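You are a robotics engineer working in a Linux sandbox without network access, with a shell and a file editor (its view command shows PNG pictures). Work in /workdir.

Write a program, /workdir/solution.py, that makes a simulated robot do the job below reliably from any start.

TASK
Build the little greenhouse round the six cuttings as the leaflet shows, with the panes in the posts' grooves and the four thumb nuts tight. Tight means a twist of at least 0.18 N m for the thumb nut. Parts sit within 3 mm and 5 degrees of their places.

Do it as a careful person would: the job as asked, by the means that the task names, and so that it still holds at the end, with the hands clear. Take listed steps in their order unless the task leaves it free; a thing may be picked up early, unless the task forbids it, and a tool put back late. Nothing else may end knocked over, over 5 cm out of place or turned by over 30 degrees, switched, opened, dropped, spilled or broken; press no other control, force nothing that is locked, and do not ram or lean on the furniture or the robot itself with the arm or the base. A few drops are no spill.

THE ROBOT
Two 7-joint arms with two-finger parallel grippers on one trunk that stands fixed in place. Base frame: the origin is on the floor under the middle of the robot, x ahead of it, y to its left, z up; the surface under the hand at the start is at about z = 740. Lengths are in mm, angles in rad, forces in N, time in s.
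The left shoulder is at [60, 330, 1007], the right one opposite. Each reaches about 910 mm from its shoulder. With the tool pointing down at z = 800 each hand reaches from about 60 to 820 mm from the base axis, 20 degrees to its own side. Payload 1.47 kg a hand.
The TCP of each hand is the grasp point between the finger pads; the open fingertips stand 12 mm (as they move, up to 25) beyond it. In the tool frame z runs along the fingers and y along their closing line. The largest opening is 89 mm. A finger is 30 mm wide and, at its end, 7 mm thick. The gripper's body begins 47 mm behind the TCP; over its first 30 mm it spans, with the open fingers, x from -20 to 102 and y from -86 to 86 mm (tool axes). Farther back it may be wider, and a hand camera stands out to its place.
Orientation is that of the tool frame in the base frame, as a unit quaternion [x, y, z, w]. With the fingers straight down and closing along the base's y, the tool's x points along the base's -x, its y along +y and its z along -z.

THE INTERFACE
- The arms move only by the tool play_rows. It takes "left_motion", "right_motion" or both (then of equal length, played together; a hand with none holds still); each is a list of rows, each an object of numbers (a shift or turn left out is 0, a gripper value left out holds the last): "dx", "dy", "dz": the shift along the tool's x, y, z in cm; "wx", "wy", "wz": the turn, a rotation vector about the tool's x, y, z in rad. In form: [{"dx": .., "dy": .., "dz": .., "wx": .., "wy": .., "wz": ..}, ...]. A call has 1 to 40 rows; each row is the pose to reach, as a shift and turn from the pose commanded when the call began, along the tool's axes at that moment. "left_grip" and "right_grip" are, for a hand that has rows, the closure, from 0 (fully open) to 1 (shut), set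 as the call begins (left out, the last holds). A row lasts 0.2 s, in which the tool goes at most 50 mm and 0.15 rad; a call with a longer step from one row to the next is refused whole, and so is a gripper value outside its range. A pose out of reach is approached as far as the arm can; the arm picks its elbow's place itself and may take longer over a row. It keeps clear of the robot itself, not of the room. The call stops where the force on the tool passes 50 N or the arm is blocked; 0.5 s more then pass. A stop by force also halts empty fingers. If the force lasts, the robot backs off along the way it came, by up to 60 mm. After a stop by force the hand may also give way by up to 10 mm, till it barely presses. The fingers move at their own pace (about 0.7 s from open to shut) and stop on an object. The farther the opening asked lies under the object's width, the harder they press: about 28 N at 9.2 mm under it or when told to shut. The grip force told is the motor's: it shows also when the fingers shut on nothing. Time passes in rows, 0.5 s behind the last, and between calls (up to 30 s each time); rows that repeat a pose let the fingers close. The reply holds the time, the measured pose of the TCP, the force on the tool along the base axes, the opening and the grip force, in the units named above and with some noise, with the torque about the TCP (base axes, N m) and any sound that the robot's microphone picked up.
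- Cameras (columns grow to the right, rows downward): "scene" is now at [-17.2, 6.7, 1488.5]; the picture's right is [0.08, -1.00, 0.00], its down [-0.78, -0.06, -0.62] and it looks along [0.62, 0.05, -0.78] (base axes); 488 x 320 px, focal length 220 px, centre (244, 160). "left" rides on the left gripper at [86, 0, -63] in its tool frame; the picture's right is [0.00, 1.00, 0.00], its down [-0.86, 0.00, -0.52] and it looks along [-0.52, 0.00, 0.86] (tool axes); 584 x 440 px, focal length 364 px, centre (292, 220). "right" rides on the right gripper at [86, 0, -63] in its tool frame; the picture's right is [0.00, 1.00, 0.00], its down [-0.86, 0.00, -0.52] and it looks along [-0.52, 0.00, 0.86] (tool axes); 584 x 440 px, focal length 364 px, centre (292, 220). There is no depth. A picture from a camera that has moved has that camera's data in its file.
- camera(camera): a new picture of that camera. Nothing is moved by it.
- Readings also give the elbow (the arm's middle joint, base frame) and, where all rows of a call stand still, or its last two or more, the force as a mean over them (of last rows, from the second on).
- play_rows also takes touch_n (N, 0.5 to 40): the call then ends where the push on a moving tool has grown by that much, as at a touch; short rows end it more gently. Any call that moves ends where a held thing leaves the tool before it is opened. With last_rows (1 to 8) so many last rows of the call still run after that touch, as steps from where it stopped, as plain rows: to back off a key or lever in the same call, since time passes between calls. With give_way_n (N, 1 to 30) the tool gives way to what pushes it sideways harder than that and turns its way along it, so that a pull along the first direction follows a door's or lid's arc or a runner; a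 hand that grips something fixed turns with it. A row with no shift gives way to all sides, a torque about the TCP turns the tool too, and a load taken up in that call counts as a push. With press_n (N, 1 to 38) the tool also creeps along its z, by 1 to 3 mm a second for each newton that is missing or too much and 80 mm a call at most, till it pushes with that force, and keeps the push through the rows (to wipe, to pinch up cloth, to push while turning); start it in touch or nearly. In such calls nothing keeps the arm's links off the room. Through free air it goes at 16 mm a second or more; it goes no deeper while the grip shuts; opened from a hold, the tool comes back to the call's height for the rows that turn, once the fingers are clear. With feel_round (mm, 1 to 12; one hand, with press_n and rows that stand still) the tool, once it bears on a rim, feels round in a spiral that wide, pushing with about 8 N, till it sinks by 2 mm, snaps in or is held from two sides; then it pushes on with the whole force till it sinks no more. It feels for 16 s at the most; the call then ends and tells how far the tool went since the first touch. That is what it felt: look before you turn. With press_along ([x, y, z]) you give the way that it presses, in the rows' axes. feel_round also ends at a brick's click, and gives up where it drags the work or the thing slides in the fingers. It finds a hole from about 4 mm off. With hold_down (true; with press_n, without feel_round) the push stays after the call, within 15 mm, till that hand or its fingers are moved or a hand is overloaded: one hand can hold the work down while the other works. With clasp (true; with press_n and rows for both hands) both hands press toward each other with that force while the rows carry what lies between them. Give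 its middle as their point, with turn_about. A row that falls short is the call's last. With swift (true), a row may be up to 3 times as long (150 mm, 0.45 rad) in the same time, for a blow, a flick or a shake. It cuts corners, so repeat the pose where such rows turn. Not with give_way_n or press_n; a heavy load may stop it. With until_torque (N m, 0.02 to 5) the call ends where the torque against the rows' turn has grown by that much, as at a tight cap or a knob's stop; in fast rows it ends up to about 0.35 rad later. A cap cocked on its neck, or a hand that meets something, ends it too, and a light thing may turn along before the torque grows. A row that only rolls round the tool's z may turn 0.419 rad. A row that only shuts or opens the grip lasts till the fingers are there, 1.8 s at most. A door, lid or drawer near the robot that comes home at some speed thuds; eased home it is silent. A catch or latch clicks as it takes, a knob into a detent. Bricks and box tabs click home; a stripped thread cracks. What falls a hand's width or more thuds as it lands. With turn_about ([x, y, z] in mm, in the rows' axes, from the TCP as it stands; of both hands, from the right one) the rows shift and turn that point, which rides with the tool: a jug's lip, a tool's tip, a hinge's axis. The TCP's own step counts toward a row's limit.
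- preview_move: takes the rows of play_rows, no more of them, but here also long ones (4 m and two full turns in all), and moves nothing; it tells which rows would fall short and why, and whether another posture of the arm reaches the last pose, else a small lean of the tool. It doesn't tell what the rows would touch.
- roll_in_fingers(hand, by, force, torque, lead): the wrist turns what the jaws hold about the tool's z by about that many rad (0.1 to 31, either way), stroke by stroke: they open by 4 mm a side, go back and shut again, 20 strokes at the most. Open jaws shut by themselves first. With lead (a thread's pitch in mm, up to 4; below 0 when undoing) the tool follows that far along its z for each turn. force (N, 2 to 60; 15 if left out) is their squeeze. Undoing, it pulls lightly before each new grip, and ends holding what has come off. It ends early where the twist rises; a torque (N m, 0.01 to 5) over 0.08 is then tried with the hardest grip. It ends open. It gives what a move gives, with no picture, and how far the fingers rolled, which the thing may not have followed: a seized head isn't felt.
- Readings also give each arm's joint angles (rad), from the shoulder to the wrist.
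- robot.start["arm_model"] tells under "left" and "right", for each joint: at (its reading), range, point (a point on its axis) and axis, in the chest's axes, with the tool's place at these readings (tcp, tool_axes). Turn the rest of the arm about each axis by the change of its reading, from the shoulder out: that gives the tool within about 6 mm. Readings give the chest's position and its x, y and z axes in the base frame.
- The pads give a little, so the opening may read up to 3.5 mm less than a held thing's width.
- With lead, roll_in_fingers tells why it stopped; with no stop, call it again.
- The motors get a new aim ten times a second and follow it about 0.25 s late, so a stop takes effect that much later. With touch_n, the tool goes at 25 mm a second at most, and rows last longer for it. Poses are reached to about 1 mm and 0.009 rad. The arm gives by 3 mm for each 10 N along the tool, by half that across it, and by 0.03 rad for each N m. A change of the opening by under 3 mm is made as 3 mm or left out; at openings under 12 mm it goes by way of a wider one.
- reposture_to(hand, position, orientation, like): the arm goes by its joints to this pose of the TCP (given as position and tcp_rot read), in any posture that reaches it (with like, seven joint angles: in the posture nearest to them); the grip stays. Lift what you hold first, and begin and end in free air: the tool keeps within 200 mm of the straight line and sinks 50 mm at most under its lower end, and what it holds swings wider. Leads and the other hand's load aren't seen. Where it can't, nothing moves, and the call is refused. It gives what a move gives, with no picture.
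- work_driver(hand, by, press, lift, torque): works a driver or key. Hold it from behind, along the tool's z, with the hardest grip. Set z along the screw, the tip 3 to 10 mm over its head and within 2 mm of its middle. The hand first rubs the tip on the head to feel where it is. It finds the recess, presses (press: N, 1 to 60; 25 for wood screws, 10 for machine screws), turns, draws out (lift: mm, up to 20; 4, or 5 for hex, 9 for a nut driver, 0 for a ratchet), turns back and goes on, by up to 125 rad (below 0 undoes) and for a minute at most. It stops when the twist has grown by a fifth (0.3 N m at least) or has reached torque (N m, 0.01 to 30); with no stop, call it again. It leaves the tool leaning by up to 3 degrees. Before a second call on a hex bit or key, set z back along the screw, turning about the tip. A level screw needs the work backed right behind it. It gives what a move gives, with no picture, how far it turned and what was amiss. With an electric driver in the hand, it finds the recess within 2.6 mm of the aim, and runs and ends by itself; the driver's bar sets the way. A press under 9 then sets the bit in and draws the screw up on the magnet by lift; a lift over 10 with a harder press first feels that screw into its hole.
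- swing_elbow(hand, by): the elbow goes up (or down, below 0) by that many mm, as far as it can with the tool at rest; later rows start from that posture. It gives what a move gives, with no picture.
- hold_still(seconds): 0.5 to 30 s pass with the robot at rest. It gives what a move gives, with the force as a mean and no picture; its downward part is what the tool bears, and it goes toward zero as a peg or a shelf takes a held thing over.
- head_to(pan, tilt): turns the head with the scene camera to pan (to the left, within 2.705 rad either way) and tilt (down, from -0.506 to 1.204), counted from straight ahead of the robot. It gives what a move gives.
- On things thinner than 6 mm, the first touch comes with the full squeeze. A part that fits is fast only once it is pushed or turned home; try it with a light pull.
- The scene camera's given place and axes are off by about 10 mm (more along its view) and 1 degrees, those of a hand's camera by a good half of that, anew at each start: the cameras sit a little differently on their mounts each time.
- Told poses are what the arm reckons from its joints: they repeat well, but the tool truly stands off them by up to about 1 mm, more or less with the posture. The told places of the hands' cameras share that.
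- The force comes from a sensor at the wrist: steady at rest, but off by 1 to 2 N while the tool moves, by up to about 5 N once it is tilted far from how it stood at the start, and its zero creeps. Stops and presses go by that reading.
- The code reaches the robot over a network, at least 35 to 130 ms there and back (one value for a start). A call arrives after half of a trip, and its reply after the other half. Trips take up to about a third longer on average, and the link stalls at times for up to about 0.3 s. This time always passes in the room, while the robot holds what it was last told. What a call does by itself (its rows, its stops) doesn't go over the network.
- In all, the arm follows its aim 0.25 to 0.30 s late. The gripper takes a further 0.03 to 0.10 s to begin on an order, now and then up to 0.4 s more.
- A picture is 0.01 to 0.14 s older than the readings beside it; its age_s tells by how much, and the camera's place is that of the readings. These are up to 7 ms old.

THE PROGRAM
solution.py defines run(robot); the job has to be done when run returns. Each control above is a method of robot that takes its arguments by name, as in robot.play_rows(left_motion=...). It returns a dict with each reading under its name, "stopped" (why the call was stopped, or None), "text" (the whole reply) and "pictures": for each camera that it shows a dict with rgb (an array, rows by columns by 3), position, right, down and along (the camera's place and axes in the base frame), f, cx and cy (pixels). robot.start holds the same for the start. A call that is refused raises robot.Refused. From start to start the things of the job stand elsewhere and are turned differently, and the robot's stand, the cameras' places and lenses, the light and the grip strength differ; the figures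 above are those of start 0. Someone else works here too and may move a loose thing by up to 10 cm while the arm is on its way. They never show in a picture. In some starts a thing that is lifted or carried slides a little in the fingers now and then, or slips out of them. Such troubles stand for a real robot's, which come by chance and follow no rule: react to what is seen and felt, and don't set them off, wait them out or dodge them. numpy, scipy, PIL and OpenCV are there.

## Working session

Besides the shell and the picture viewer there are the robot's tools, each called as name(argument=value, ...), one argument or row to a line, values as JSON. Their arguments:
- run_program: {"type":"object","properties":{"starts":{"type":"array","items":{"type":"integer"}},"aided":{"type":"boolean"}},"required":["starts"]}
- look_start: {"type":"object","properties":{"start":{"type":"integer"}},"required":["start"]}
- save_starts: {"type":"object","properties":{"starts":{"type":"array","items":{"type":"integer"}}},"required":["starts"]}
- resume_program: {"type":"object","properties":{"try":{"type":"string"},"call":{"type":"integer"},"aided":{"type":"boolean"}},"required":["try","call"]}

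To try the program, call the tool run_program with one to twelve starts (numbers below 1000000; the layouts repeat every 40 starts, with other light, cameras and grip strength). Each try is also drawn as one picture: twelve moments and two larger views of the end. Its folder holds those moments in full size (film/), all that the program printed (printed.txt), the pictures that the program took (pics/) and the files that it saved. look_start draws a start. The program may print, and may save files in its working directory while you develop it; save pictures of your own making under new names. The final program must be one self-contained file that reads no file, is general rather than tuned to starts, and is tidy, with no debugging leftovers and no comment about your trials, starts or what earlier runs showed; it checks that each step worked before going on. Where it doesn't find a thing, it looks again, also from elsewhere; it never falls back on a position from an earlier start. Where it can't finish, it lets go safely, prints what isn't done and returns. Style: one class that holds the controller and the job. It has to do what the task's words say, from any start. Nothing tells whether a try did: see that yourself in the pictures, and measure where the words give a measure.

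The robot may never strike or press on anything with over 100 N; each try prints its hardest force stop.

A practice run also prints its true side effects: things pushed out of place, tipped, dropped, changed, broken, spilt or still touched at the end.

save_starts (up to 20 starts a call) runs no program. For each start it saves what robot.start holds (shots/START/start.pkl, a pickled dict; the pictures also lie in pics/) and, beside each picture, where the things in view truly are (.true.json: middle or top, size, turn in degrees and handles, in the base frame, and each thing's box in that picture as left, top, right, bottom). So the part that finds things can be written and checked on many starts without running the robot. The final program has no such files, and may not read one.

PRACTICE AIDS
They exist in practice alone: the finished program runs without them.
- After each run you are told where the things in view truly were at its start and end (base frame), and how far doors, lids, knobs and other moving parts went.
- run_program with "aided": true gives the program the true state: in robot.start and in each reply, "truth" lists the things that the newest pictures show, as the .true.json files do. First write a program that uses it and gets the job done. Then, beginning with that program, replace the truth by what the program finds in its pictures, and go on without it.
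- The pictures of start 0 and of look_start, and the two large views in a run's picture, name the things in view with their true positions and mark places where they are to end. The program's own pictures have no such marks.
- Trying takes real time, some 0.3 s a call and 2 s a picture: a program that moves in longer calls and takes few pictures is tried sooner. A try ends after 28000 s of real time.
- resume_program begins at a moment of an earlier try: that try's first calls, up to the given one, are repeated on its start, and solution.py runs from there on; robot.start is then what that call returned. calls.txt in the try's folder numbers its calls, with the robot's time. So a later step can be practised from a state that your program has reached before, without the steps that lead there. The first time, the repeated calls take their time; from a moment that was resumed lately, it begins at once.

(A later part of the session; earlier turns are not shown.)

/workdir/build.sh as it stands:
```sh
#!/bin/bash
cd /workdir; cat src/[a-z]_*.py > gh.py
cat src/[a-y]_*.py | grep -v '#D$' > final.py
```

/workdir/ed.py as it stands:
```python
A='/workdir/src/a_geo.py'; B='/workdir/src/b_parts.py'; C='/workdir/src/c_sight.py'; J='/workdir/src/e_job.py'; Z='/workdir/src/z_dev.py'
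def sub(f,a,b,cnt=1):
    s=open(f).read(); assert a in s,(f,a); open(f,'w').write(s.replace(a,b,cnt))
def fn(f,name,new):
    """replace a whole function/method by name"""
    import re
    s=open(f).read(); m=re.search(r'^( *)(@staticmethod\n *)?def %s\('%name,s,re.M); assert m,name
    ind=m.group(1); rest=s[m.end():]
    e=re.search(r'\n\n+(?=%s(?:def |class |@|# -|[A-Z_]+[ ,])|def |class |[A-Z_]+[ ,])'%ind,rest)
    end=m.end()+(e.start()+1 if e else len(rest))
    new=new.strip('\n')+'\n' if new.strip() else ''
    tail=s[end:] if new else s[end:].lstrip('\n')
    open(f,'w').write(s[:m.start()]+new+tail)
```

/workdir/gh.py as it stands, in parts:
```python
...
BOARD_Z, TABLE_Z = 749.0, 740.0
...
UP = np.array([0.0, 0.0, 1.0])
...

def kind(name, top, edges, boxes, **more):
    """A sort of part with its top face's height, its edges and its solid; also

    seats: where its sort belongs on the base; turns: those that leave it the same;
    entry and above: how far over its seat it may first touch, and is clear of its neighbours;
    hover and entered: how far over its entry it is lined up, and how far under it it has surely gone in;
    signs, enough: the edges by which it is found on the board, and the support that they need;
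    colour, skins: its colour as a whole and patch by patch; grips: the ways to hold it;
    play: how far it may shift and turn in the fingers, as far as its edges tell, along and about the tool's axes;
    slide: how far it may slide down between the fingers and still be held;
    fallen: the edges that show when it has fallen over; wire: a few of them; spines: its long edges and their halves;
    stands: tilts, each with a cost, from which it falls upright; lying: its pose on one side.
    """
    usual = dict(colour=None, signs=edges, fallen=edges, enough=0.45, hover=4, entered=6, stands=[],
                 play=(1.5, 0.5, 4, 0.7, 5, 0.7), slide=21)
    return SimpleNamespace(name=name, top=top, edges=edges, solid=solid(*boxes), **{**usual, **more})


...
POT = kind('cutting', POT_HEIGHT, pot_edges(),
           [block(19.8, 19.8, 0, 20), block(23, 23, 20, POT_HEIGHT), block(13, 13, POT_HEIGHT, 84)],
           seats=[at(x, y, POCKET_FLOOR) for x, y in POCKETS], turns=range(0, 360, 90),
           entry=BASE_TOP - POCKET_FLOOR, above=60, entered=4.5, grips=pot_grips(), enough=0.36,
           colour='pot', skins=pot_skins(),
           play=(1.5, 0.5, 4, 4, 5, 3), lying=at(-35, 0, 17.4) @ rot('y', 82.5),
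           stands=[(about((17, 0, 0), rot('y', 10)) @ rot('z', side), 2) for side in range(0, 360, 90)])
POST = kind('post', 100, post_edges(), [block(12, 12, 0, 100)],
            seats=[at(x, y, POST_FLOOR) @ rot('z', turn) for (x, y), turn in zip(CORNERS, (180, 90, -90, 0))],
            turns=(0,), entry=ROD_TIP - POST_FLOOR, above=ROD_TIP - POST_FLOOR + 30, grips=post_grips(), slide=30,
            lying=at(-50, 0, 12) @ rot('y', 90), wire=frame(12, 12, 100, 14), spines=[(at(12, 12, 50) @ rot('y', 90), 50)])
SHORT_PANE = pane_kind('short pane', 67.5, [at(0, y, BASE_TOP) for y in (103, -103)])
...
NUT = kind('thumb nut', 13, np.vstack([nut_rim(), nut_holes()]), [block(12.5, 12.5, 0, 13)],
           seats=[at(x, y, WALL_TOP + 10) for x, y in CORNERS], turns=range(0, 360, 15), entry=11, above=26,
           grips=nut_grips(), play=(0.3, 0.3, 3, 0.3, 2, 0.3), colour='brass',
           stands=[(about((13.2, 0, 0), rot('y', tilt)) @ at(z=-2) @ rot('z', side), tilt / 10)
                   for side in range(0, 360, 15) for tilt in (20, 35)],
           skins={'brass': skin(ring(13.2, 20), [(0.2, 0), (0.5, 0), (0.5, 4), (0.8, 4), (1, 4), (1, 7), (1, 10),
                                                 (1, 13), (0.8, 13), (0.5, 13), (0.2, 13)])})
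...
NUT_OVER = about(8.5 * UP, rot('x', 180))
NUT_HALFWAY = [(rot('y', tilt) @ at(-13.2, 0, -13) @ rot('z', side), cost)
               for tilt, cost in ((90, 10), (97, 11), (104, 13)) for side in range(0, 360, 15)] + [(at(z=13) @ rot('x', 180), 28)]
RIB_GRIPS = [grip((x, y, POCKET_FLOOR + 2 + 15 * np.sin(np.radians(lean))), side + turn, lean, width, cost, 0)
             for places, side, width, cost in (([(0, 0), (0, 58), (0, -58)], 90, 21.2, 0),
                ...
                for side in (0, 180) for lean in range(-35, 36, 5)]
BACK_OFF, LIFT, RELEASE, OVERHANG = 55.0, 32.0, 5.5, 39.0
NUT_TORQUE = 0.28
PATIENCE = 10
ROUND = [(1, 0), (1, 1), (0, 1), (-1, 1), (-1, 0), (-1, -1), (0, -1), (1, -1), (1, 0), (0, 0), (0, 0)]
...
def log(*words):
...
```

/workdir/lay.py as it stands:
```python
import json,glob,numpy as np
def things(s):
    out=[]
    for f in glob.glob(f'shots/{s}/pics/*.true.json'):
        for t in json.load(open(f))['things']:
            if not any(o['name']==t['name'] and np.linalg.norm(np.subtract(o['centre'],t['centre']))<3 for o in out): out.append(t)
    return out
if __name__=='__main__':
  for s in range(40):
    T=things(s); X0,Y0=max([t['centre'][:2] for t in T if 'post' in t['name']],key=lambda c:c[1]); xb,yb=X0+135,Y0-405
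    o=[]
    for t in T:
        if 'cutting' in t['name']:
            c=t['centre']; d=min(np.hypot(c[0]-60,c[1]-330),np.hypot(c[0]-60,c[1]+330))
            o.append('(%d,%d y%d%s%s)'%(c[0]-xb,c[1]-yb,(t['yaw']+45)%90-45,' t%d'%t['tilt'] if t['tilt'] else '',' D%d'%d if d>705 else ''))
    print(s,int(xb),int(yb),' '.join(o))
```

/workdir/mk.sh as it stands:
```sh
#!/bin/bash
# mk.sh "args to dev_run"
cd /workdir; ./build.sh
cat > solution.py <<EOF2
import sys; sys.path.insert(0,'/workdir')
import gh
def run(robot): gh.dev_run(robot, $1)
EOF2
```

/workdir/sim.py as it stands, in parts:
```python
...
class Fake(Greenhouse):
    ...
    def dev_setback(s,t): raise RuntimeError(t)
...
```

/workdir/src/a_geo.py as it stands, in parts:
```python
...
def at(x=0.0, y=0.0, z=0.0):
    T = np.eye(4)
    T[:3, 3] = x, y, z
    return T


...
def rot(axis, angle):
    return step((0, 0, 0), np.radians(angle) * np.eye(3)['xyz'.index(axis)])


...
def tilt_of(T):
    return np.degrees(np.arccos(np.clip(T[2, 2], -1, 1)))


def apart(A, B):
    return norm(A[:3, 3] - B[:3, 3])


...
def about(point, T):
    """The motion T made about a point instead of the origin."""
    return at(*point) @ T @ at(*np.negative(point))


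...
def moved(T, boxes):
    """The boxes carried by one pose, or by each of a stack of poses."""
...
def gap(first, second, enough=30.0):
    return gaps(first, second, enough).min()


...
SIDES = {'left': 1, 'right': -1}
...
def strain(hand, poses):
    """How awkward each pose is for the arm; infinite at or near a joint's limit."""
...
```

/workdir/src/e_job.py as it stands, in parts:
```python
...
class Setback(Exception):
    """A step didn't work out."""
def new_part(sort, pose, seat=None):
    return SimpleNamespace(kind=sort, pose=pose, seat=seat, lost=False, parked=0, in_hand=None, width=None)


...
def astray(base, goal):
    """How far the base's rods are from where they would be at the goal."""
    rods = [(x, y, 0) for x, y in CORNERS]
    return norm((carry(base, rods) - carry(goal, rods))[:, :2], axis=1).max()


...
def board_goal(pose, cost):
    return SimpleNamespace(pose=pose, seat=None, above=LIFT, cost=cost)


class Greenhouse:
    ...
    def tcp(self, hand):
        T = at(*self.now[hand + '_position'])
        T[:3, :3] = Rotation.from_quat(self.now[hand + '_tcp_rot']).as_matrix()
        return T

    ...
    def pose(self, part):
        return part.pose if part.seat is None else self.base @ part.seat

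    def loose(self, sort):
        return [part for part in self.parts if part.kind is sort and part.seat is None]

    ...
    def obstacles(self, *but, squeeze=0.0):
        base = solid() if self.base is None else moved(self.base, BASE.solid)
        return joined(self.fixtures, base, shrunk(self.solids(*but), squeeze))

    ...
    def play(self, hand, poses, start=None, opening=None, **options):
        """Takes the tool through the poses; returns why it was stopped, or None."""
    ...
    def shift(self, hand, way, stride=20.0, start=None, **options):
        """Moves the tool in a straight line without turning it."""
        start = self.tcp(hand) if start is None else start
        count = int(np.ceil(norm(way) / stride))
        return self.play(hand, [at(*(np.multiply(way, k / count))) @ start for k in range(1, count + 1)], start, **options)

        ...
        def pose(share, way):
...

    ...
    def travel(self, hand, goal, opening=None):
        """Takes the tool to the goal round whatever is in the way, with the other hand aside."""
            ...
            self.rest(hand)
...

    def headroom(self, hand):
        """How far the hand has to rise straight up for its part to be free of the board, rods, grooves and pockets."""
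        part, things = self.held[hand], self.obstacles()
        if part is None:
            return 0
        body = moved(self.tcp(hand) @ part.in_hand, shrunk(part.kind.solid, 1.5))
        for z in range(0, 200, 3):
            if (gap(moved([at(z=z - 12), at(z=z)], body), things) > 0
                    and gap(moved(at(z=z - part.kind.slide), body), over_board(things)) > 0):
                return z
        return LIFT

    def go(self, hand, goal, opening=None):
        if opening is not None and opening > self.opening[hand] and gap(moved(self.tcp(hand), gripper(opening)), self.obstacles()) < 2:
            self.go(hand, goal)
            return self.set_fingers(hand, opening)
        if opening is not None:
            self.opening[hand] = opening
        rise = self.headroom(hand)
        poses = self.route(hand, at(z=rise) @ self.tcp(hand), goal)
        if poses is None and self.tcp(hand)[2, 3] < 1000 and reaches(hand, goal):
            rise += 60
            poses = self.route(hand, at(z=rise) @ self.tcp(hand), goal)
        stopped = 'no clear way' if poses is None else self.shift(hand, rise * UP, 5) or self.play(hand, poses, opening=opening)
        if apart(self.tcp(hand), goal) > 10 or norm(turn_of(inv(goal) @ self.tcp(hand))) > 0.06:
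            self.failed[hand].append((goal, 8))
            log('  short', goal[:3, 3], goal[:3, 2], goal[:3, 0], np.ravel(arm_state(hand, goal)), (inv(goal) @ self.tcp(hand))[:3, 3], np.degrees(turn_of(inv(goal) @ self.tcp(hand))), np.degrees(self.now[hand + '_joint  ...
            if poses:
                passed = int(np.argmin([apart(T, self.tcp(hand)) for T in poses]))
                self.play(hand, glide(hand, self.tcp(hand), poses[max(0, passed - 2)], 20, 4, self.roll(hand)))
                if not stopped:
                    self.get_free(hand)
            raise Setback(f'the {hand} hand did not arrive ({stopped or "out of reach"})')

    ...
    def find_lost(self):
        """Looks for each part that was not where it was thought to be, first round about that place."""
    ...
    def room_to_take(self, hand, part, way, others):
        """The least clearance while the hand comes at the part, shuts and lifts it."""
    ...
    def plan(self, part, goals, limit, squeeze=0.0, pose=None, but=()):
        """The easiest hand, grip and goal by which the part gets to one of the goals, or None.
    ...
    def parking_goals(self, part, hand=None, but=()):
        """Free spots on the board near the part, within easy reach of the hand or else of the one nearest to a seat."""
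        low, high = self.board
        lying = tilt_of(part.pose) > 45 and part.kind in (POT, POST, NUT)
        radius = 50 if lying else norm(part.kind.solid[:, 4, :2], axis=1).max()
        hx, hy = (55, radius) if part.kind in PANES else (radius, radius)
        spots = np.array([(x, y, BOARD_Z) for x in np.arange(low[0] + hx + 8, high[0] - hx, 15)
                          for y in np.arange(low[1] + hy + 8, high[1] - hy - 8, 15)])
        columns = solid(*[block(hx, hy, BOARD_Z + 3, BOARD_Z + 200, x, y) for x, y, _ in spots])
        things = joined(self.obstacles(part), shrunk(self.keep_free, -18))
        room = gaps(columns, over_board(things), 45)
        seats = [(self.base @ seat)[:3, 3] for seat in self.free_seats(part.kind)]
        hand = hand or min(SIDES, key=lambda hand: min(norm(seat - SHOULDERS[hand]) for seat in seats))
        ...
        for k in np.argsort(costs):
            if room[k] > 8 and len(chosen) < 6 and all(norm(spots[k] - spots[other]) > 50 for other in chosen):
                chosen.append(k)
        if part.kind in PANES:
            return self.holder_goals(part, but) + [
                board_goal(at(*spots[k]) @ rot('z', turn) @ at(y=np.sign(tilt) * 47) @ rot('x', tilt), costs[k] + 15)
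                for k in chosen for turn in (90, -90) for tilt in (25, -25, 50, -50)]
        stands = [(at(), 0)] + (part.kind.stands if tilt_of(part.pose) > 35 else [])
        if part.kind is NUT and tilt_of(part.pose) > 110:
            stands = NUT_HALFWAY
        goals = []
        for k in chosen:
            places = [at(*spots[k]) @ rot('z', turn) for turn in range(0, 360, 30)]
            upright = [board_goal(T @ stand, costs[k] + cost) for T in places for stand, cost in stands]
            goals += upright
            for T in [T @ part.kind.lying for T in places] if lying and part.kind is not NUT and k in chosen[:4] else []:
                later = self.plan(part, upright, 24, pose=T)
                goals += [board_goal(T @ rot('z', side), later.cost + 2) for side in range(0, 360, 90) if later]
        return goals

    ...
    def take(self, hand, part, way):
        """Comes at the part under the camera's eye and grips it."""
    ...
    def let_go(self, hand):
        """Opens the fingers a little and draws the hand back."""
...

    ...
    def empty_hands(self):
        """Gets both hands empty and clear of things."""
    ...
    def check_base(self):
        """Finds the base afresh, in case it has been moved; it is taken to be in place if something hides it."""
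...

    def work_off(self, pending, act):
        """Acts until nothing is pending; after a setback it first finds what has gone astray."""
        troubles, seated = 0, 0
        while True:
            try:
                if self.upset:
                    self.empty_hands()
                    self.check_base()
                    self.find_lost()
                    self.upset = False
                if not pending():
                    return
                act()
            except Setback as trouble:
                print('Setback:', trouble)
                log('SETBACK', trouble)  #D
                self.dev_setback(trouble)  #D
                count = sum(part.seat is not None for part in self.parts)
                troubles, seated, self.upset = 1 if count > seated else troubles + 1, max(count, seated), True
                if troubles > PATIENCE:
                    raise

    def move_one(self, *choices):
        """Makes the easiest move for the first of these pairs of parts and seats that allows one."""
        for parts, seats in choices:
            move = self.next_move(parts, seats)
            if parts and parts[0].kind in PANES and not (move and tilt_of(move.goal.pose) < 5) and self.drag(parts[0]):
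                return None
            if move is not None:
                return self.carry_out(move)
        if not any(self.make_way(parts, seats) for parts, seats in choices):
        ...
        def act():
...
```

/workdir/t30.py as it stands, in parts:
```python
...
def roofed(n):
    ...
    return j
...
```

```bash
cd /workdir; cat > p3.py <<'EOF'
from ed import *
sub(B,"""NUT_HALFWAY = [(rot('y', tilt) @ at(-13.2, 0, -13) @ rot('z', side), cost)
               for tilt, cost in ((90, 10), (97, 11), (104, 13)) for side in range(0, 360, 15)] + [(at(z=13) @ rot('x', 180), 28)]
""","")
sub(B,"""    stands: tilts, each with a cost, from which it falls upright; lying: its pose on one side.
""","""    stands, lying: poses on the board, each with a cost, from which it falls upright, or comes to rest on one side.
""")
sub(B,"""play=(1.5, 0.5, 4, 4, 5, 3), lying=at(-35, 0, 17.4) @ rot('y', 82.5),
           stands=[(about((17, 0, 0), rot('y', 10)) @ rot('z', side), 2) for side in range(0, 360, 90)])""",
"""play=(1.5, 0.5, 4, 4, 5, 3), lying=all_round(90, (at(-35, 0, 17.4) @ rot('y', 82.5), 2)),
           stands=all_round(90, (about((17, 0, 0), rot('y', 10)), 2)))""")
sub(B,"lying=at(-50, 0, 12) @ rot('y', 90), wire","lying=all_round(90, (at(-50, 0, 12) @ rot('y', 90), 2)),\n            wire")
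sub(B,"""           stands=[(about((13.2, 0, 0), rot('y', tilt)) @ at(z=-2) @ rot('z', side), tilt / 10)
                   for side in range(0, 360, 15) for tilt in (20, 35)],
""","""           stands=all_round(15, *[(about((13.2, 0, 0), rot('y', tilt)) @ at(z=-2), tilt / 10) for tilt in (20, 35)]),
           lying=all_round(15, *[(rot('y', 90 + more) @ at(-13.2, 0, -13), more / 3) for more in (0, 7, 14)]),
""")
sub(B,"enough=0.45, hover=4, entered=6, stands=[],","enough=0.45, hover=4, entered=6, stands=[], lying=[],")
sub(B,'''def kind(name''','''def all_round(stride, *options):
    """The poses, each with its cost, with the part turned to each of its sides."""
    return [(T @ rot('z', side), cost) for T, cost in options for side in range(0, 360, stride)]


def kind(name''')
sub(J,"lying = tilt_of(part.pose) > 45 and part.kind in (POT, POST, NUT)\n","lying = part.kind.lying if tilt_of(part.pose) > 45 else []\n")
sub(J,"""        if part.kind is NUT and tilt_of(part.pose) > 110:
            stands = NUT_HALFWAY
""","")
sub(J,"""            for T in [T @ part.kind.lying for T in places] if lying and part.kind is not NUT and k in chosen[:4] else []:
                later = self.plan(part, upright, 24, pose=T)
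                goals += [board_goal(T @ rot('z', side), later.cost + 2) for side in range(0, 360, 90) if later]
""","""            for T in places if lying and k in chosen[:4] else []:
                later = self.plan(part, upright, 24, pose=T @ lying[0][0])
                goals += [board_goal(T @ pose, later.cost + cost) for pose, cost in lying if later]
            if part.kind is NUT and tilt_of(part.pose) > 135:
                goals += [board_goal(T @ at(z=-4) @ NUT_OVER, costs[k] + 40) for T in places]
""")
EOF
python3 p3.py; ./build.sh; python3 t29.py 0 1 2 3 4 5 6 7 8 9
```

```text
0 | [  3. 270.] | l lean 225 pick 45 put 30 tilt 104 cost 36/7.5 (22s) | l lean 60 pick 30 put 25 tilt 35 cost 15/7.0 (14s) | l lean 0 pick 0 put 0 tilt 0 cost 3/0.0 (1s)
1 | [ 117. -113.] | NONE
2 | [-123.  152.] | r lean 200 pick 20 put 70 tilt 90 cost 28/3.0 (19s) | l lean 60 pick 30 put 25 tilt 35 cost 15/7.0 (18s) | l lean 0 pick 0 put 0 tilt 0 cost 3/0.0 (1s)
3 | [-44. 173.] | r lean 135 pick 45 put 31 tilt 104 cost 35/7.5 (19s) | l lean 60 pick 30 put 25 tilt 35 cost 15/7.0 (17s) | l lean 0 pick 0 put 0 tilt 0 cost 3/0.0 (1s)
4 | [ -12. -220.] | l lean 135 pick 45 put 31 tilt 104 cost 35/7.5 (21s) | r lean 60 pick 29 put 24 tilt 35 cost 15/7.0 (17s) | r lean 0 pick 0 put 0 tilt 0 cost 3/0.0 (1s)
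5 | [ -77. -143.] | r lean 225 pick 44 put 31 tilt 104 cost 37/7.5 (18s) | l lean 45 pick 45 put 24 tilt 19 cost 15/6.5 (17s) | r lean 0 pick 0 put 0 tilt 0 cost 3/0.0 (1s)
6 | [120. 135.] | l lean 170 pick 10 put 66 tilt 104 cost 35/2.4 (15s) | l lean 60 pick 30 put 24 tilt 35 cost 15/7.0 (13s) | l lean 0 pick 0 put 0 tilt 0 cost 3/0.0 (1s)
7 | [ -58. -204.] | l lean 185 pick 4 put 71 tilt 104 cost 34/2.5 (24s) | r lean 60 pick 30 put 24 tilt 35 cost 16/7.0 (23s) | l lean 0 pick 0 put 0 tilt 0 cost 3/0.0 (1s)
8 | [   4. -230.] | l lean 225 pick 44 put 31 tilt 104 cost 36/7.5 (23s) | r lean 60 pick 30 put 24 tilt 35 cost 15/7.0 (19s) | r lean 0 pick 0 put 0 tilt 0 cost 3/0.0 (1s)
9 | [-120.   17.] | l lean 150 pick 29 put 60 tilt 90 cost 30/4.0 (17s) | r lean 60 pick 29 put 24 tilt 35 cost 15/7.0 (17s) | r lean 0 pick 0 put 0 tilt 0 cost 3/0.0 (1s)
```

```bash
cd /workdir; sed -n 1,9p exp.py; sed -n 76,100p exp.py; grep -h "== stage 5" runs/050_start*/log.txt; ls -d runs/050*; cat >> exp.py <<'EOF'

def e13(job,tilt=150,z=60,count=4):
    job.now = job.robot.start
    for nut in job.loose(NUT)[:count]:
        try:
            spots={tuple(g.pose[:2,3]) for g in job.parking_goals(nut)}
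            spots=[s for s in spots if s[0]>job.board[0][0]+70] or spots
            goals=[board_goal(at(*s,BOARD_Z+z)@rot('z',t)@rot('y',tl)@rot('z',sd),(tilt-tl)) for s in spots for t in range(0,360,30) for tl in (tilt,tilt-15,tilt-30) for sd in range(0,360,15)]
            m=job.plan(nut,goals,120)
            if m is None: log('no plan'); continue
            job.take(m.hand,nut,m.way); job.travel(m.hand,m.goal.pose@inv(nut.in_hand))
            log('DROP',tilt_of(m.goal.pose),m.goal.pose[:3,3])
            job.let_go(m.hand); nut.lost=True
            job.find_lost()
        except Setback as e:
            log('SETBACK',e); job.empty_hands()
    job.upset=True
EOF
```

```text
from gh import *
import gh
def truth(name,near):
    ts=[t for t in DEV.truth if name in t['name']]
    return min(ts,key=lambda t:norm(np.array(t['centre'])-near))
def drop(job,hand):
    part=job.held[hand]; job.held[hand]=None; part.pose=job.tcp(hand)@part.in_hand
    job.play(hand,[job.tcp(hand)]*2,opening=part.width+14); part.lost=True
    return part
def e12(job):
    job.now = job.robot.start
    h = 'right'; job.opening[h] = 0
    for p, seat in zip(job.loose(SHORT_PANE), SHORT_PANE.seats): p.seat = seat
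    part = min(job.loose(LONG_PANE), key=lambda p: p.pose[0, 3]); job.held[h] = part; part.width = 3
    nominal = part.in_hand = at(-30, 0, 0) @ at(z=94 + 12 - 20 - 12 + fingertip(3)) @ rot('x', 180)
    goal = levelled(job.base, BOARD_Z) @ LONG_PANE.seats[1]
    real = Greenhouse.measure_pane
    for err in (3.5, -3.5, 5.5, (0, 1.6, 0), (0, 0, 1.0)):
        part.in_hand = nominal @ (at(*err[:2]) @ rot('z', err[2]) if isinstance(err, tuple) else at(err or 0))
        Greenhouse.measure_pane = real if err is None else lambda *a: None
        log('TRY', err)
        job.insert_pane(h, goal)
        job.shift(h, 20 * UP, 4)
687 1070s == stage 5 done; cpu 2
671 1116s == stage 5 done; cpu 2
774 1367s == stage 5 done; cpu 3
599 990s == stage 5 done; cpu 2
515 868s == stage 5 done; cpu 3
775 1275s == stage 5 done; cpu 3
534 881s == stage 5 done; cpu 3
504 831s == stage 5 done; cpu 3
555 906s == stage 5 done; cpu 3
871 1442s == stage 5 done; cpu 3
runs/050_start266
runs/050_start276
runs/050_start277
runs/050_start281
runs/050_start282
runs/050_start283
runs/050_start286
runs/050_start296
runs/050_start304
runs/050_start308
```

```bash
cd /workdir; ./mk.sh "6,7,state='/workdir/runs/050_start296/state5.pkl',script='e13(job)',max_setbacks=40"; head -c 600 runs/050_start296/calls.txt
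```

```text
1 4.4 s play_rows
2 6.4 s play_rows
3 10.8 s play_rows
4 12.8 s play_rows
5 13.9 s head_to
6 14.0 s camera
7 17.5 s play_rows
8 17.6 s camera
9 21.6 s play_rows
10 21.6 s camera
11 24.3 s play_rows
12 24.3 s camera
13 28.4 s play_rows
14 28.4 s camera
15 31.1 s play_rows
16 31.1 s camera
17 36.0 s play_rows
18 36.1 s camera
19 37.9 s play_rows
20 38.0 s camera
21 40.0 s play_rows
22 40.1 s camera
23 42.1 s play_rows
24 42.2 s camera
25 44.2 s play_rows
26 44.3 s camera
27 47.3 s play_rows
28 48.6 s reposture_to
29 52.2 s play_rows
30 52.3 s camera
31 56.4 s play_rows
32 56.4 s camera
33 59.0 s
```

resume_program(
  try="050_start296",
  call=504,
  aided=true,
)

```text
start 296: the program ran to its end; ended at 2234 s after 333 calls; force stops 0; side effects: none; picture: runs/052_start296/film.png
truly, at the start (base frame, mm): cocoon cutting middle [478.0, -132.0, 791.0], turned -106.0 degrees; cocoon cutting middle [641.0, -479.0, 763.0], turned 16.0 degrees; cocoon cutting middle [428.0, -396.0, 791.0], turned 134.0 degrees; cocoon cutting middle [563.0, -163.0, 791.0], turned -70.0 degrees; cocoon cutting middle [789.0, -324.0, 791.0], turned 67.0 degrees; cocoon cutting middle [519.0, -391.0, 791.0], turned -130.0 degrees; corner post middle [480.0, 420.0, 799.0], turned 0.0 degrees; corner post middle [480.0, 358.0, 799.0], turned -180.0 degrees; corner post middle [480.0, 296.0, 799.0], turned -90.0 degrees; corner post middle [480.0, 234.0, 799.0], turned 90.0 degrees; long pane middle [735.0, -285.0, 796.0], turned -90.0 degrees; long pane middle [690.0, -285.0, 796.0], turned -90.0 degrees; short pane middle [645.0, -285.0, 796.0], turned -90.0 degrees; short pane middle [600.0, -285.0, 796.0], turned -90.0 degrees; greenhouse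 roof middle [659.0, 378.0, 765.0], turned 95.0 degrees; thumb nut middle [523.0, 224.0, 755.0], turned 95.0 degrees
truly, at the end (base frame, mm): cocoon cutting middle [585.0, 14.0, 805.0], turned -90.0 degrees; cocoon cutting middle [647.0, 72.0, 805.0], turned 90.0 degrees; cocoon cutting middle [584.0, -42.0, 805.0], turned -90.0 degrees; cocoon cutting middle [582.0, 74.0, 805.0], turned 90.0 degrees; cocoon cutting middle [646.0, -42.0, 805.0], turned -180.0 degrees; cocoon cutting middle [647.0, 15.0, 805.0], turned -90.0 degrees; corner post middle [691.0, -87.0, 816.0], turned 90.0 degrees; corner post middle [690.0, 119.0, 816.0], turned -180.0 degrees; corner post middle [539.0, 118.0, 816.0], turned -90.0 degrees; corner post middle [540.0, -88.0, 816.0], turned 1.0 degrees; long pane middle [691.0, 16.0, 818.0], turned 90.0 degrees; long pane middle [540.0, 16.0, 818.0], turned -90.0 degrees; short pane middle [615.0, 119.0, 818.0], turned -180.0 degrees; short pane middle [616.0, -87.0, 818.0], turned -180.0 degrees; greenhouse roof middle [615.0, 15.0, 882.0], turned 90.0 degrees; thumb nut middle [539.0, 118.0, 882.0], turned 87.0 degrees
Setback: a thumb nut lies the other way up
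Setback: a thumb nut lies the other way up
ok
calls 837
```

```bash
cd /workdir; grep -E "DROP|TRUE|SETBACK|move|add|study|way up|standing|parked|shut|no plan|SLIP" runs/052_start296/log.txt | cut -c1-170
```

```text
504 831s no plan
504 831s no plan
508 866s  way up 0.23 12.41 -12.65
511 870s  way up 0.31 18.46 -12.96
512 871s  shut 25.30 [-0.25 -0.24 -0.31] [0.2, 0.4, -0.1]
516 882s DROP 150.00 [436.17 178.55 809.]
518 885s TRUE []
528 901s  standing thumb nut 0.67 True
528 901s  add thumb nut True [-189.62 149.47 -2.19] 0.01 err far
534 944s  way up 41.88 11.98 -11.97
537 948s  way up 41.72 18.09 -10.40
539 951s  shut 26.90 [0.35 -1.32 -0.03] [-0.5, 0.1, -0.4]
542 958s DROP 150.00 [435.55 -137.52 809.]
544 960s TRUE []
555 981s  standing thumb nut 0.59 True
555 981s  add thumb nut True [-197.65 -141.23 -2.23] 0.01 err far
561 994s move thumb nut left seat lean 0 2.48 0.00 [-92.37 209.37 0.34] 0.03 [-75.12 102.92 126.96]
566 1004s  way up 0.54 12.59 -12.36
569 1008s  way up 0.40 18.80 -14.81
570 1010s  shut 26.50 [-0.41 0.67 0.06] [-0.3, 0.0, -0.1]
588 1184s move thumb nut right park 0 lean 0 2.74 1.00 [-188.76 149.75 -2.27] 0.01 [-177.88 148.33 0.1]
594 1199s  way up 1.37 -4.17 32.17
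594 1199s SETBACK a thumb nut lies the other way up
600 1211s move thumb nut left park 0 lean 0 2.78 1.00 [-197.21 -140.81 -2.55] 0.01 [-178.31 -136.53 -0.14]
605 1252s  way up 0.92 -6.00 31.48
605 1252s SETBACK a thumb nut lies the other way up
609 1258s move thumb nut right park 0 lean 5 4.06 1.50 [86.84 -171.29 -0.34] 0.02 [-88.12 -211.71 -0.15]
615 1300s  way up 0.87 12.32 -13.75
618 1304s  way up 0.83 18.33 -18.87
620 1307s  shut 26.50 [-0.47 0.7 -0.29] [0.2, -0.1, -0.1]
626 1316s  parked -0.44
629 1318s  way up 0.17 6.42 -4.79
629 1318s move thumb nut right seat lean 0 2.85 0.00 [-87.26 -210.18 -0.16] 0.00 [-74.67 -103.24 126.85]
633 1327s  way up 1.92 13.18 -13.47
636 1331s  way up 1.02 19.53 -19.66
637 1332s  shut 25.30 [0.3 0.56 0.16] [0.4, -0.1, -0.3]
655 1510s move thumb nut right park 104 lean 170 34.41 2.43 [-196.75 -141.72 14.94] 179.08 [-34.68 240.5 17.24]
659 1545s  way up 179.45 31.11 -4.17
662 1549s  way up 179.68 45.19 -7.71
664 1552s  shut 26.50 [-1.12 0.39 -1.48] [0.5, 0.2, -0.4]
670 1565s  parked -0.42
678 1582s TRUE []
700 1621s  way up 89.95 25.77 -4.70
700 1621s  study thumb nut 5 [-31.23 238.8 9.86] 0.65 0.44
700 1621s  add thumb nut True [-38.76 237.91 13.] 89.92 err far
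700 1621s move thumb nut left park 35 lean 60 15.25 7.00 [-38.76 237.91 13.] 89.92 [50.26 241.42 5.79]
705 1662s  way up 90.10 5.98 -6.41
708 1666s  way up 90.19 6.40 -11.59
710 1668s  shut 24.80 [0.47 -0.61 0.7] [-0.3, -0.1, -0.7]
716 1676s  parked -2.37
719 1679s  way up 0.83 6.02 2.71
719 1679s move thumb nut left seat lean 0 2.96 0.00 [49.52 240.79 -0.11] 0.02 [74.62 103.28 126.86]
723 1688s  way up 0.58 12.59 -10.76
726 1692s  way up 0.48 18.79 -16.75
727 1693s  shut 25.30 [0.15 -0.64 0.17] [-0.2, 0.5, -0.2]
745 1868s move thumb nut left park 104 lean 175 35.41 2.50 [-189.93 149.91 12.55] 178.63 [-125.39 -284.65 16.04]
749 1907s  way up 179.01 28.35 -6.00
752 1911s  way up 179.39 47.09 -9.00
754 1914s  shut 26.50 [0.62 -1.13 0.54] [-0.1, -0.2, -0.4]
760 1924s  parked -0.85
766 1933s TRUE []
791 1982s  way up 90.33 19.58 -8.90
791 1982s  study thumb nut 5 [-121.95 -284.69 9.76] 0.64 0.45
791 1982s  add thumb nut True [-129.3 -283.59 11.55] 90.18 err far
791 1982s move thumb nut right park 35 lean 60 16.79 8.00 [-129.3 -283.59 11.55] 90.18 [-130.91 -283.61 5.69]
796 2020s  way up 90.77 5.56 -10.49
799 2024s  way up 90.87 5.35 -18.78
801 2026s  shut 25.50 [-0.23 0.63 -0.95] [0.3, -0.5, 0.3]
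807 2035s  parked -1.89
810 2038s  way up 0.25 6.15 5.61
810 2038s move thumb nut right seat lean 0 2.86 0.00 [-131.88 -285.81 -0.25] 0.01 [75.64 -102.53 126.76]
815 2048s  way up 1.59 13.19 -14.71
818 2052s  way up 0.89 19.52 -18.58
819 2053s  shut 26.90 [0.39 0.34 -0.58] [0.9, -0.4, 0.1]
```

```bash
cd /workdir; cat > t31.py <<'EOF'
from t30 import *
n=int(sys.argv[1]); flip=int(sys.argv[2])
j=roofed(n); print(j.base[:3,3],j.board)
for y in (0,60,103,125,139,145,155,170,200):
    row=[]
    for x in (-130,-120,-111,-75,0,75,100,111,120,135,160,190):
        P=at(*(j.base[:2,3]+(x,-y)),762 if flip else 749)@rot('x',180*flip)
        if gap(moved(at(z=1)@P,NUT.solid),j.obstacles())<0.5 or P[0,3]<j.board[0][0]+3: row.append(' .'); continue
        p=new_part(NUT,P); ok=0
        tools=P@np.array([w.tool for w in NUT.grips]); oth=j.obstacles()
        for h in SIDES:
            c=strain(h,tools)
            for k in np.argsort(c):
                if c[k]>20 or ok: break
                ok+= j.room_to_take(h,p,NUT.grips[k],oth)>=1
        row.append(' +' if ok else ' X')
    print('%4d'%y,*row,flush=True)
EOF
(python3 t31.py 1 0 > o1.txt; python3 t31.py 1 1 >> o1.txt) & (python3 t31.py 0 0 > o2.txt; python3 t31.py 0 1 >> o2.txt); wait; cat o1.txt o2.txt
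```

```text
[620.  15. 749.] (array([ 511., -435.]), array([1015.,  465.]))
   0  .  .  .  .  .  .  .  X  X  X  X  X
  60  .  .  .  .  .  .  .  X  X  X  X  +
 103  .  .  .  .  .  .  .  X  X  +  +  +
 125  .  .  .  .  .  .  .  X  X  +  +  +
 139  .  .  .  X  +  +  X  +  +  +  +  +
 145  .  .  .  +  +  +  +  +  +  +  +  +
 155  .  .  .  +  +  +  +  +  +  +  +  +
 170  .  .  .  +  +  +  +  +  +  +  +  +
 200  .  .  .  +  +  +  +  +  +  +  +  +
[620.  15. 749.] (array([ 511., -435.]), array([1015.,  465.]))
   0  .  .  .  .  .  .  .  X  X  X  X  X
  60  .  .  .  .  .  .  .  X  X  X  X  +
 103  .  .  .  .  .  .  .  X  X  +  +  +
 125  .  .  .  .  .  .  .  X  X  +  +  +
 139  .  .  .  X  X  X  X  +  +  +  +  +
 145  .  .  .  +  +  +  +  +  +  +  +  +
 155  .  .  .  +  +  +  +  +  +  +  +  +
 170  .  .  .  +  +  +  +  +  +  +  +  +
 200  .  .  .  +  +  +  +  +  +  +  +  +
[600.  65. 749.] (array([ 411., -385.]), array([915., 515.]))
   0  +  +  +  .  .  .  .  X  X  X  .  .
  60  +  +  X  .  .  .  .  X  X  X  .  .
 103  +  +  X  .  .  .  .  X  X  X  .  .
 125  +  +  +  .  .  .  .  X  X  +  .  .
 139  +  +  +  X  X  +  +  +  +  +  .  .
 145  +  +  +  +  +  +  +  +  +  +  .  .
 155  +  +  +  +  +  +  +  +  +  +  .  .
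 170  +  +  +  +  +  +  +  +  +  +  .  .
 200  +  +  +  +  +  +  +  +  +  +  .  .
[600.  65. 749.] (array([ 411., -385.]), array([915., 515.]))
   0  +  +  X  .  .  .  .  X  X  X  .  .
  60  +  +  X  .  .  .  .  X  X  X  .  .
 103  +  +  X  .  .  .  .  X  X  X  .  .
 125  +  +  +  .  .  .  .  X  X  X  .  .
 139  +  +  +  X  X  X  X  +  X  +  .  .
 145  +  +  +  +  +  +  +  +  +  +  .  .
 155  +  +  +  +  +  +  +  +  +  +  .  .
 170  +  +  +  +  +  +  +  +  +  +  .  .
 200  +  +  +  +  +  +  +  +  +  +  .  .
```

```bash
cd /workdir; grep -h " SLIP " runs/*/log.txt | sed 's/^[0-9]* [0-9]*s //' | sort -u | cut -c1-120 | tail -45
```

```text
SLIP cutting [436.28 -210.3 782.54] since 7.00 from [458.45 -205.48 766.73]
SLIP cutting [437.13 -346.79 783.72] since 4.80 from [405.93 -402.34 755.74]
SLIP cutting [490.26 -120.94 820.48] since 5.00 from [450.61 -151.93 750.05]
SLIP cutting [498.84 -179.65 782.45] since 9.60 from [447.3 -185.08 766.54]
SLIP cutting [540.05 -186.08 838.78] since 5.30 from [503.25 -271.28 748.83]
SLIP cutting [554.25 -86.94 906.37] since 6.70 from [535.38 -371.04 748.37]
SLIP cutting [596.36 -104.93 806.61] since 6.00 from [556.19 -195.54 748.41]
SLIP long pane [621.9 -179.9 896.8] since 4.00 from [640.26 -213.4 748.49]
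SLIP long pane [624.59 -196.95 939.69] since 4.40 from [639.82 -227.4 748.23]
SLIP long pane [656.01 -270.83 793.67] since 5.60 from [789.3 -284.29 749.4]
SLIP long pane [824.83 -317.31 812.11] since 3.80 from [834.57 -335.8 748.57]
SLIP post [470.37 129.88 906.35] since 5.20 from [429.39 469.62 749.38]
SLIP post [503.31 242.48 904.58] since 6.40 from [428.85 396.04 749.22]
SLIP post [552.47 160.81 892.12] since 5.90 from [478.68 234.18 747.86]
SLIP post [607.67 335.94 889.52] since 4.20 from [579.35 407.86 748.5]
SLIP post [609.87 102.83 903.73] since 6.40 from [429.6 308.49 748.96]
SLIP roof [603.09 63.12 893.59] since 1.70 from [602.63 63.23 866.15]
SLIP roof [608.06 455.14 913.64] since 3.40 from [608.79 454.52 749.39]
SLIP short pane [549.7 -184.9 779.39] since 2.90 from [549.03 -184.38 748.97]
SLIP short pane [695.62 -182.59 780.7] since 2.00 from [695.01 -183.34 748.42]
SLIP short pane [704.49 -333.72 941.14] since 4.80 from [744.92 -333.47 748.52]
SLIP short pane [717.97 -276.63 804.75] since 4.20 from [745.42 -335.19 749.26]
SLIP thumb nut [358.96 407.35 780.38] since 2.00 from [358.52 407.64 747.96]
SLIP thumb nut [390.34 -3.69 798.86] since 6.20 from [422.34 -10.08 749.62]
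SLIP thumb nut [513.69 95.48 859.46] since 3.80 from [512.8 97.75 748.62]
SLIP thumb nut [545.79 -55.1 769.39] since 4.30 from [520.02 48.1 749.53]
SLIP thumb nut [582.76 221.86 785.31] since 3.30 from [573.4 218.98 749.61]
SLIP thumb nut [595.72 -28.4 786.95] since 3.90 from [573.89 95.91 748.58]
SLIP thumb nut [656.41 404.66 761.] since 3.30 from [656.57 405. 749.4]
SLIP thumb nut [680.85 -139.7 767.2] since 4.10 from [535.63 -145.98 748.76]
SLIP thumb nut [744.06 319.04 902.25] since 3.60 from [743.94 320.13 749.74]
```

```bash
cd /workdir; cat > p4.py <<'EOF'
from ed import *
sub(J,"""        stopped = 'no clear way' if poses is None else self.shift(hand, rise * UP, 5) or self.play(hand, poses, opening=opening)
""","""        lift = [at(z=z) @ self.tcp(hand) for z in [*range(6, rise, 6), rise, rise] if rise]
        stopped = 'no clear way' if poses is None else self.play(hand, lift + poses, opening=opening)
""")
sub(J,"""                passed = int(np.argmin([apart(T, self.tcp(hand)) for T in poses]))
""","""                poses = lift + poses
                passed = int(np.argmin([apart(T, self.tcp(hand)) for T in poses]))
""")
sub(J,"LIFT, RELEASE" if 0 else "                return z\n        return LIFT\n","                return z\n        return int(LIFT)\n")
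fn(J,'work_off','''
    def work_off(self, pending, act):
        """Acts until nothing is pending; after a setback it first finds what has gone astray.

        It gives up after too many setbacks or moves that have brought no part into its seat.
        """
        spent, seated = 0, 0
        while True:
            try:
                if self.upset:
                    self.empty_hands()
                    self.check_base()
                    self.find_lost()
                    self.upset = False
                if not pending():
                    return
                if spent > 2 * PATIENCE:
                    raise Setback('the work makes no headway')
                act()
                spent += 1
            except Setback as trouble:
                print('Setback:', trouble)
                log('SETBACK', trouble)  #D
                self.dev_setback(trouble)  #D
                spent, self.upset = spent + 2, True
                if spent > 2 * PATIENCE:
                    raise
            count = sum(part.seat is not None for part in self.parts)
            spent, seated = 0 if count > seated else spent, max(count, seated)
''')
sub(B,"PATIENCE = 10","PATIENCE = 32")
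sub(J,"2 * PATIENCE","PATIENCE",2)
EOF
python3 p4.py; ./build.sh; grep -n "def work_off" -A32 src/e_job.py | head -40; (python3 sim.py $(seq 0 2 19) > o1.txt &  python3 sim.py $(seq 1 2 19) > o2.txt; wait) ; cat o1.txt o2.txt | cut -c1-200
```

```text
1108:    def work_off(self, pending, act):
1109-        """Acts until nothing is pending; after a setback it first finds what has gone astray.
1110-
1111-        It gives up after too many setbacks or moves that have brought no part into its seat.
1112-        """
1113-        spent, seated = 0, 0
1114-        while True:
1115-            try:
1116-                if self.upset:
1117-                    self.empty_hands()
1118-                    self.check_base()
1119-                    self.find_lost()
1120-                    self.upset = False
1121-                if not pending():
1122-                    return
1123-                if spent > PATIENCE:
1124-                    raise Setback('the work makes no headway')
1125-                act()
1126-                spent += 1
1127-            except Setback as trouble:
1128-                print('Setback:', trouble)
1129-                log('SETBACK', trouble)  #D
1130-                self.dev_setback(trouble)  #D
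1131-                spent, self.upset = spent + 2, True
1132-                if spent > PATIENCE:
1133-                    raise
1134-            count = sum(part.seat is not None for part in self.parts)
1135-            spent, seated = 0 if count > seated else spent, max(count, seated)
1136-
1137-    def move_one(self, *choices):
1138-        """Makes the easiest move for the first of these pairs of parts and seats that allows one."""
1139-        for parts, seats in choices:
1140-            move = self.next_move(parts, seats)
0 (615,65) drag15 c*0r-50:9 n*0r0:3 Sr0:1 Sr-10:4 Lr0:2 Lr-10:6 Rl0:1 n*0r0:8 73s
2 (715,65) drag115 c*0r-20:7 n*0r20:13 Sr0:1 Sr-10:4 Lr-5~5:4 Lr20~16:22 Rl5:2 33s
4 (715,-35) n*0r0:4 drag100 c*10r-55:9 Sr0:1 Sr5:1 Lr0~5:3 Lr-5~16:14 Rl5:1 n*0r5:5 37s
6 (665,115) drag80 c*0r20~12:8 Sr0:1 Sr20:11 Lr5:2 Lr20~5:13 Rl0:1 n*0r0:3 n*0r20:9 29s
8 (665,-35) drag50 c*0r-50:9 n*0r5:4 Sr0:1 Sr5:1 Lr-5:2 Lr-5~5:4 Rl0:1 n*0r0:4 39s
10 (615,-35) n*0r0:4 Sr0:1 Sr5:1 Lr-5:2 Lr-5:2 Rl0:2 32s
12 (715,-35) drag100 Sr0:1 Sr5:1 Lr0~5:3 Lr-5~16:14 Rl5:1 n*0r0:7 n*0r10:7 29s
14 (565,-85) n*0r0:3 pr20:3 Sr0:1 Sr0:1 Lr-5:2 Lr-5:2 Rl0:1 n*19l20:10 60s
16 (615,15) c_r-80:17 c*0l35:11 Sr0:1 Sr15:2 Lr0:2 Lr-10:4 Rl0:1 n*0r0:4 38s
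18 (715,65) drag115 c_r-80:19 c*0l-50:14 c*0r35~30:23 n*0l0:4 Sr0:1 Sr-10:4 Lr-5~5:4 Lr20~16:22 Rl5:1 n*0r5:4 38s
1 (715,15) n*0l0:3 drag95 c_r-80:23 c*0l-50:17 n*0r15:11 pr20:3 Sr0:1 Sr15:2 Lr-5~5:3 Lr20~16:23 Rl5:1 n*0l-10:7 44s
3 (715,15) drag95 c_r-80:23 c*0l-40:12 n*0l0:11 pr20:3 Sr0:1 Sr15:2 Lr-5~5:3 Lr20~16:23 Rl-5:2 n*0r5:4 50s
5 (715,-35) n*0r0:3 drag100 c*0r10:2 n*0r10:6 Sr0:1 Sr5:1 Lr0~5:3 Lr-5~16:14 Rl10:2 n*0r5:5 32s
7 (665,65) drag65 c*0r0:2 c*0r20~22:12 n*0r5:5 pr20:3 Sr0:1 Sr-10:4 Lr0:2 Lr-10~5:8 Rl0:1 30s
9 (715,-35) drag100 c*0r-10:2 Sr0:1 Sr5:1 Lr0~5:3 Lr-5~16:14 Rl0:1 n*0r5:5 28s
11 (615,65) drag15 n*0r0:3 Sr0:1 Sr-10:4 Lr0:2 Lr-10:6 Rl0:1 28s
13 (665,15) drag45 c*0r-55:16 Sr0:1 Sr15:2 Lr0:2 Lr-10~5:8 Rl0:1 30s
15 (665,115) drag80 c*0r20~12:9 n*0r0:8 Sr0:1 Sr20:11 Lr5:2 Lr20~5:13 Rl0:1 n*0r0:3 n*0r0:3 55s
17 (665,115) n*0l0:3 drag80 c*0l30~12:8 c*0r30~12:12 n*0r0:3 Sr0:1 Sr20:11 Lr5:2 Lr20~5:13 Rl0:1 33s
19 (615,115) drag30 c*10r-60:9 Sr0:1 Sl-10~5:5 Lr0:2 Lr20:11 Rl0:1 n*0r0:3 n*0r0:3 34s
```

```bash
cd /workdir; ./mk.sh "0,7,max_setbacks=40"
```

```text
(no output)
```

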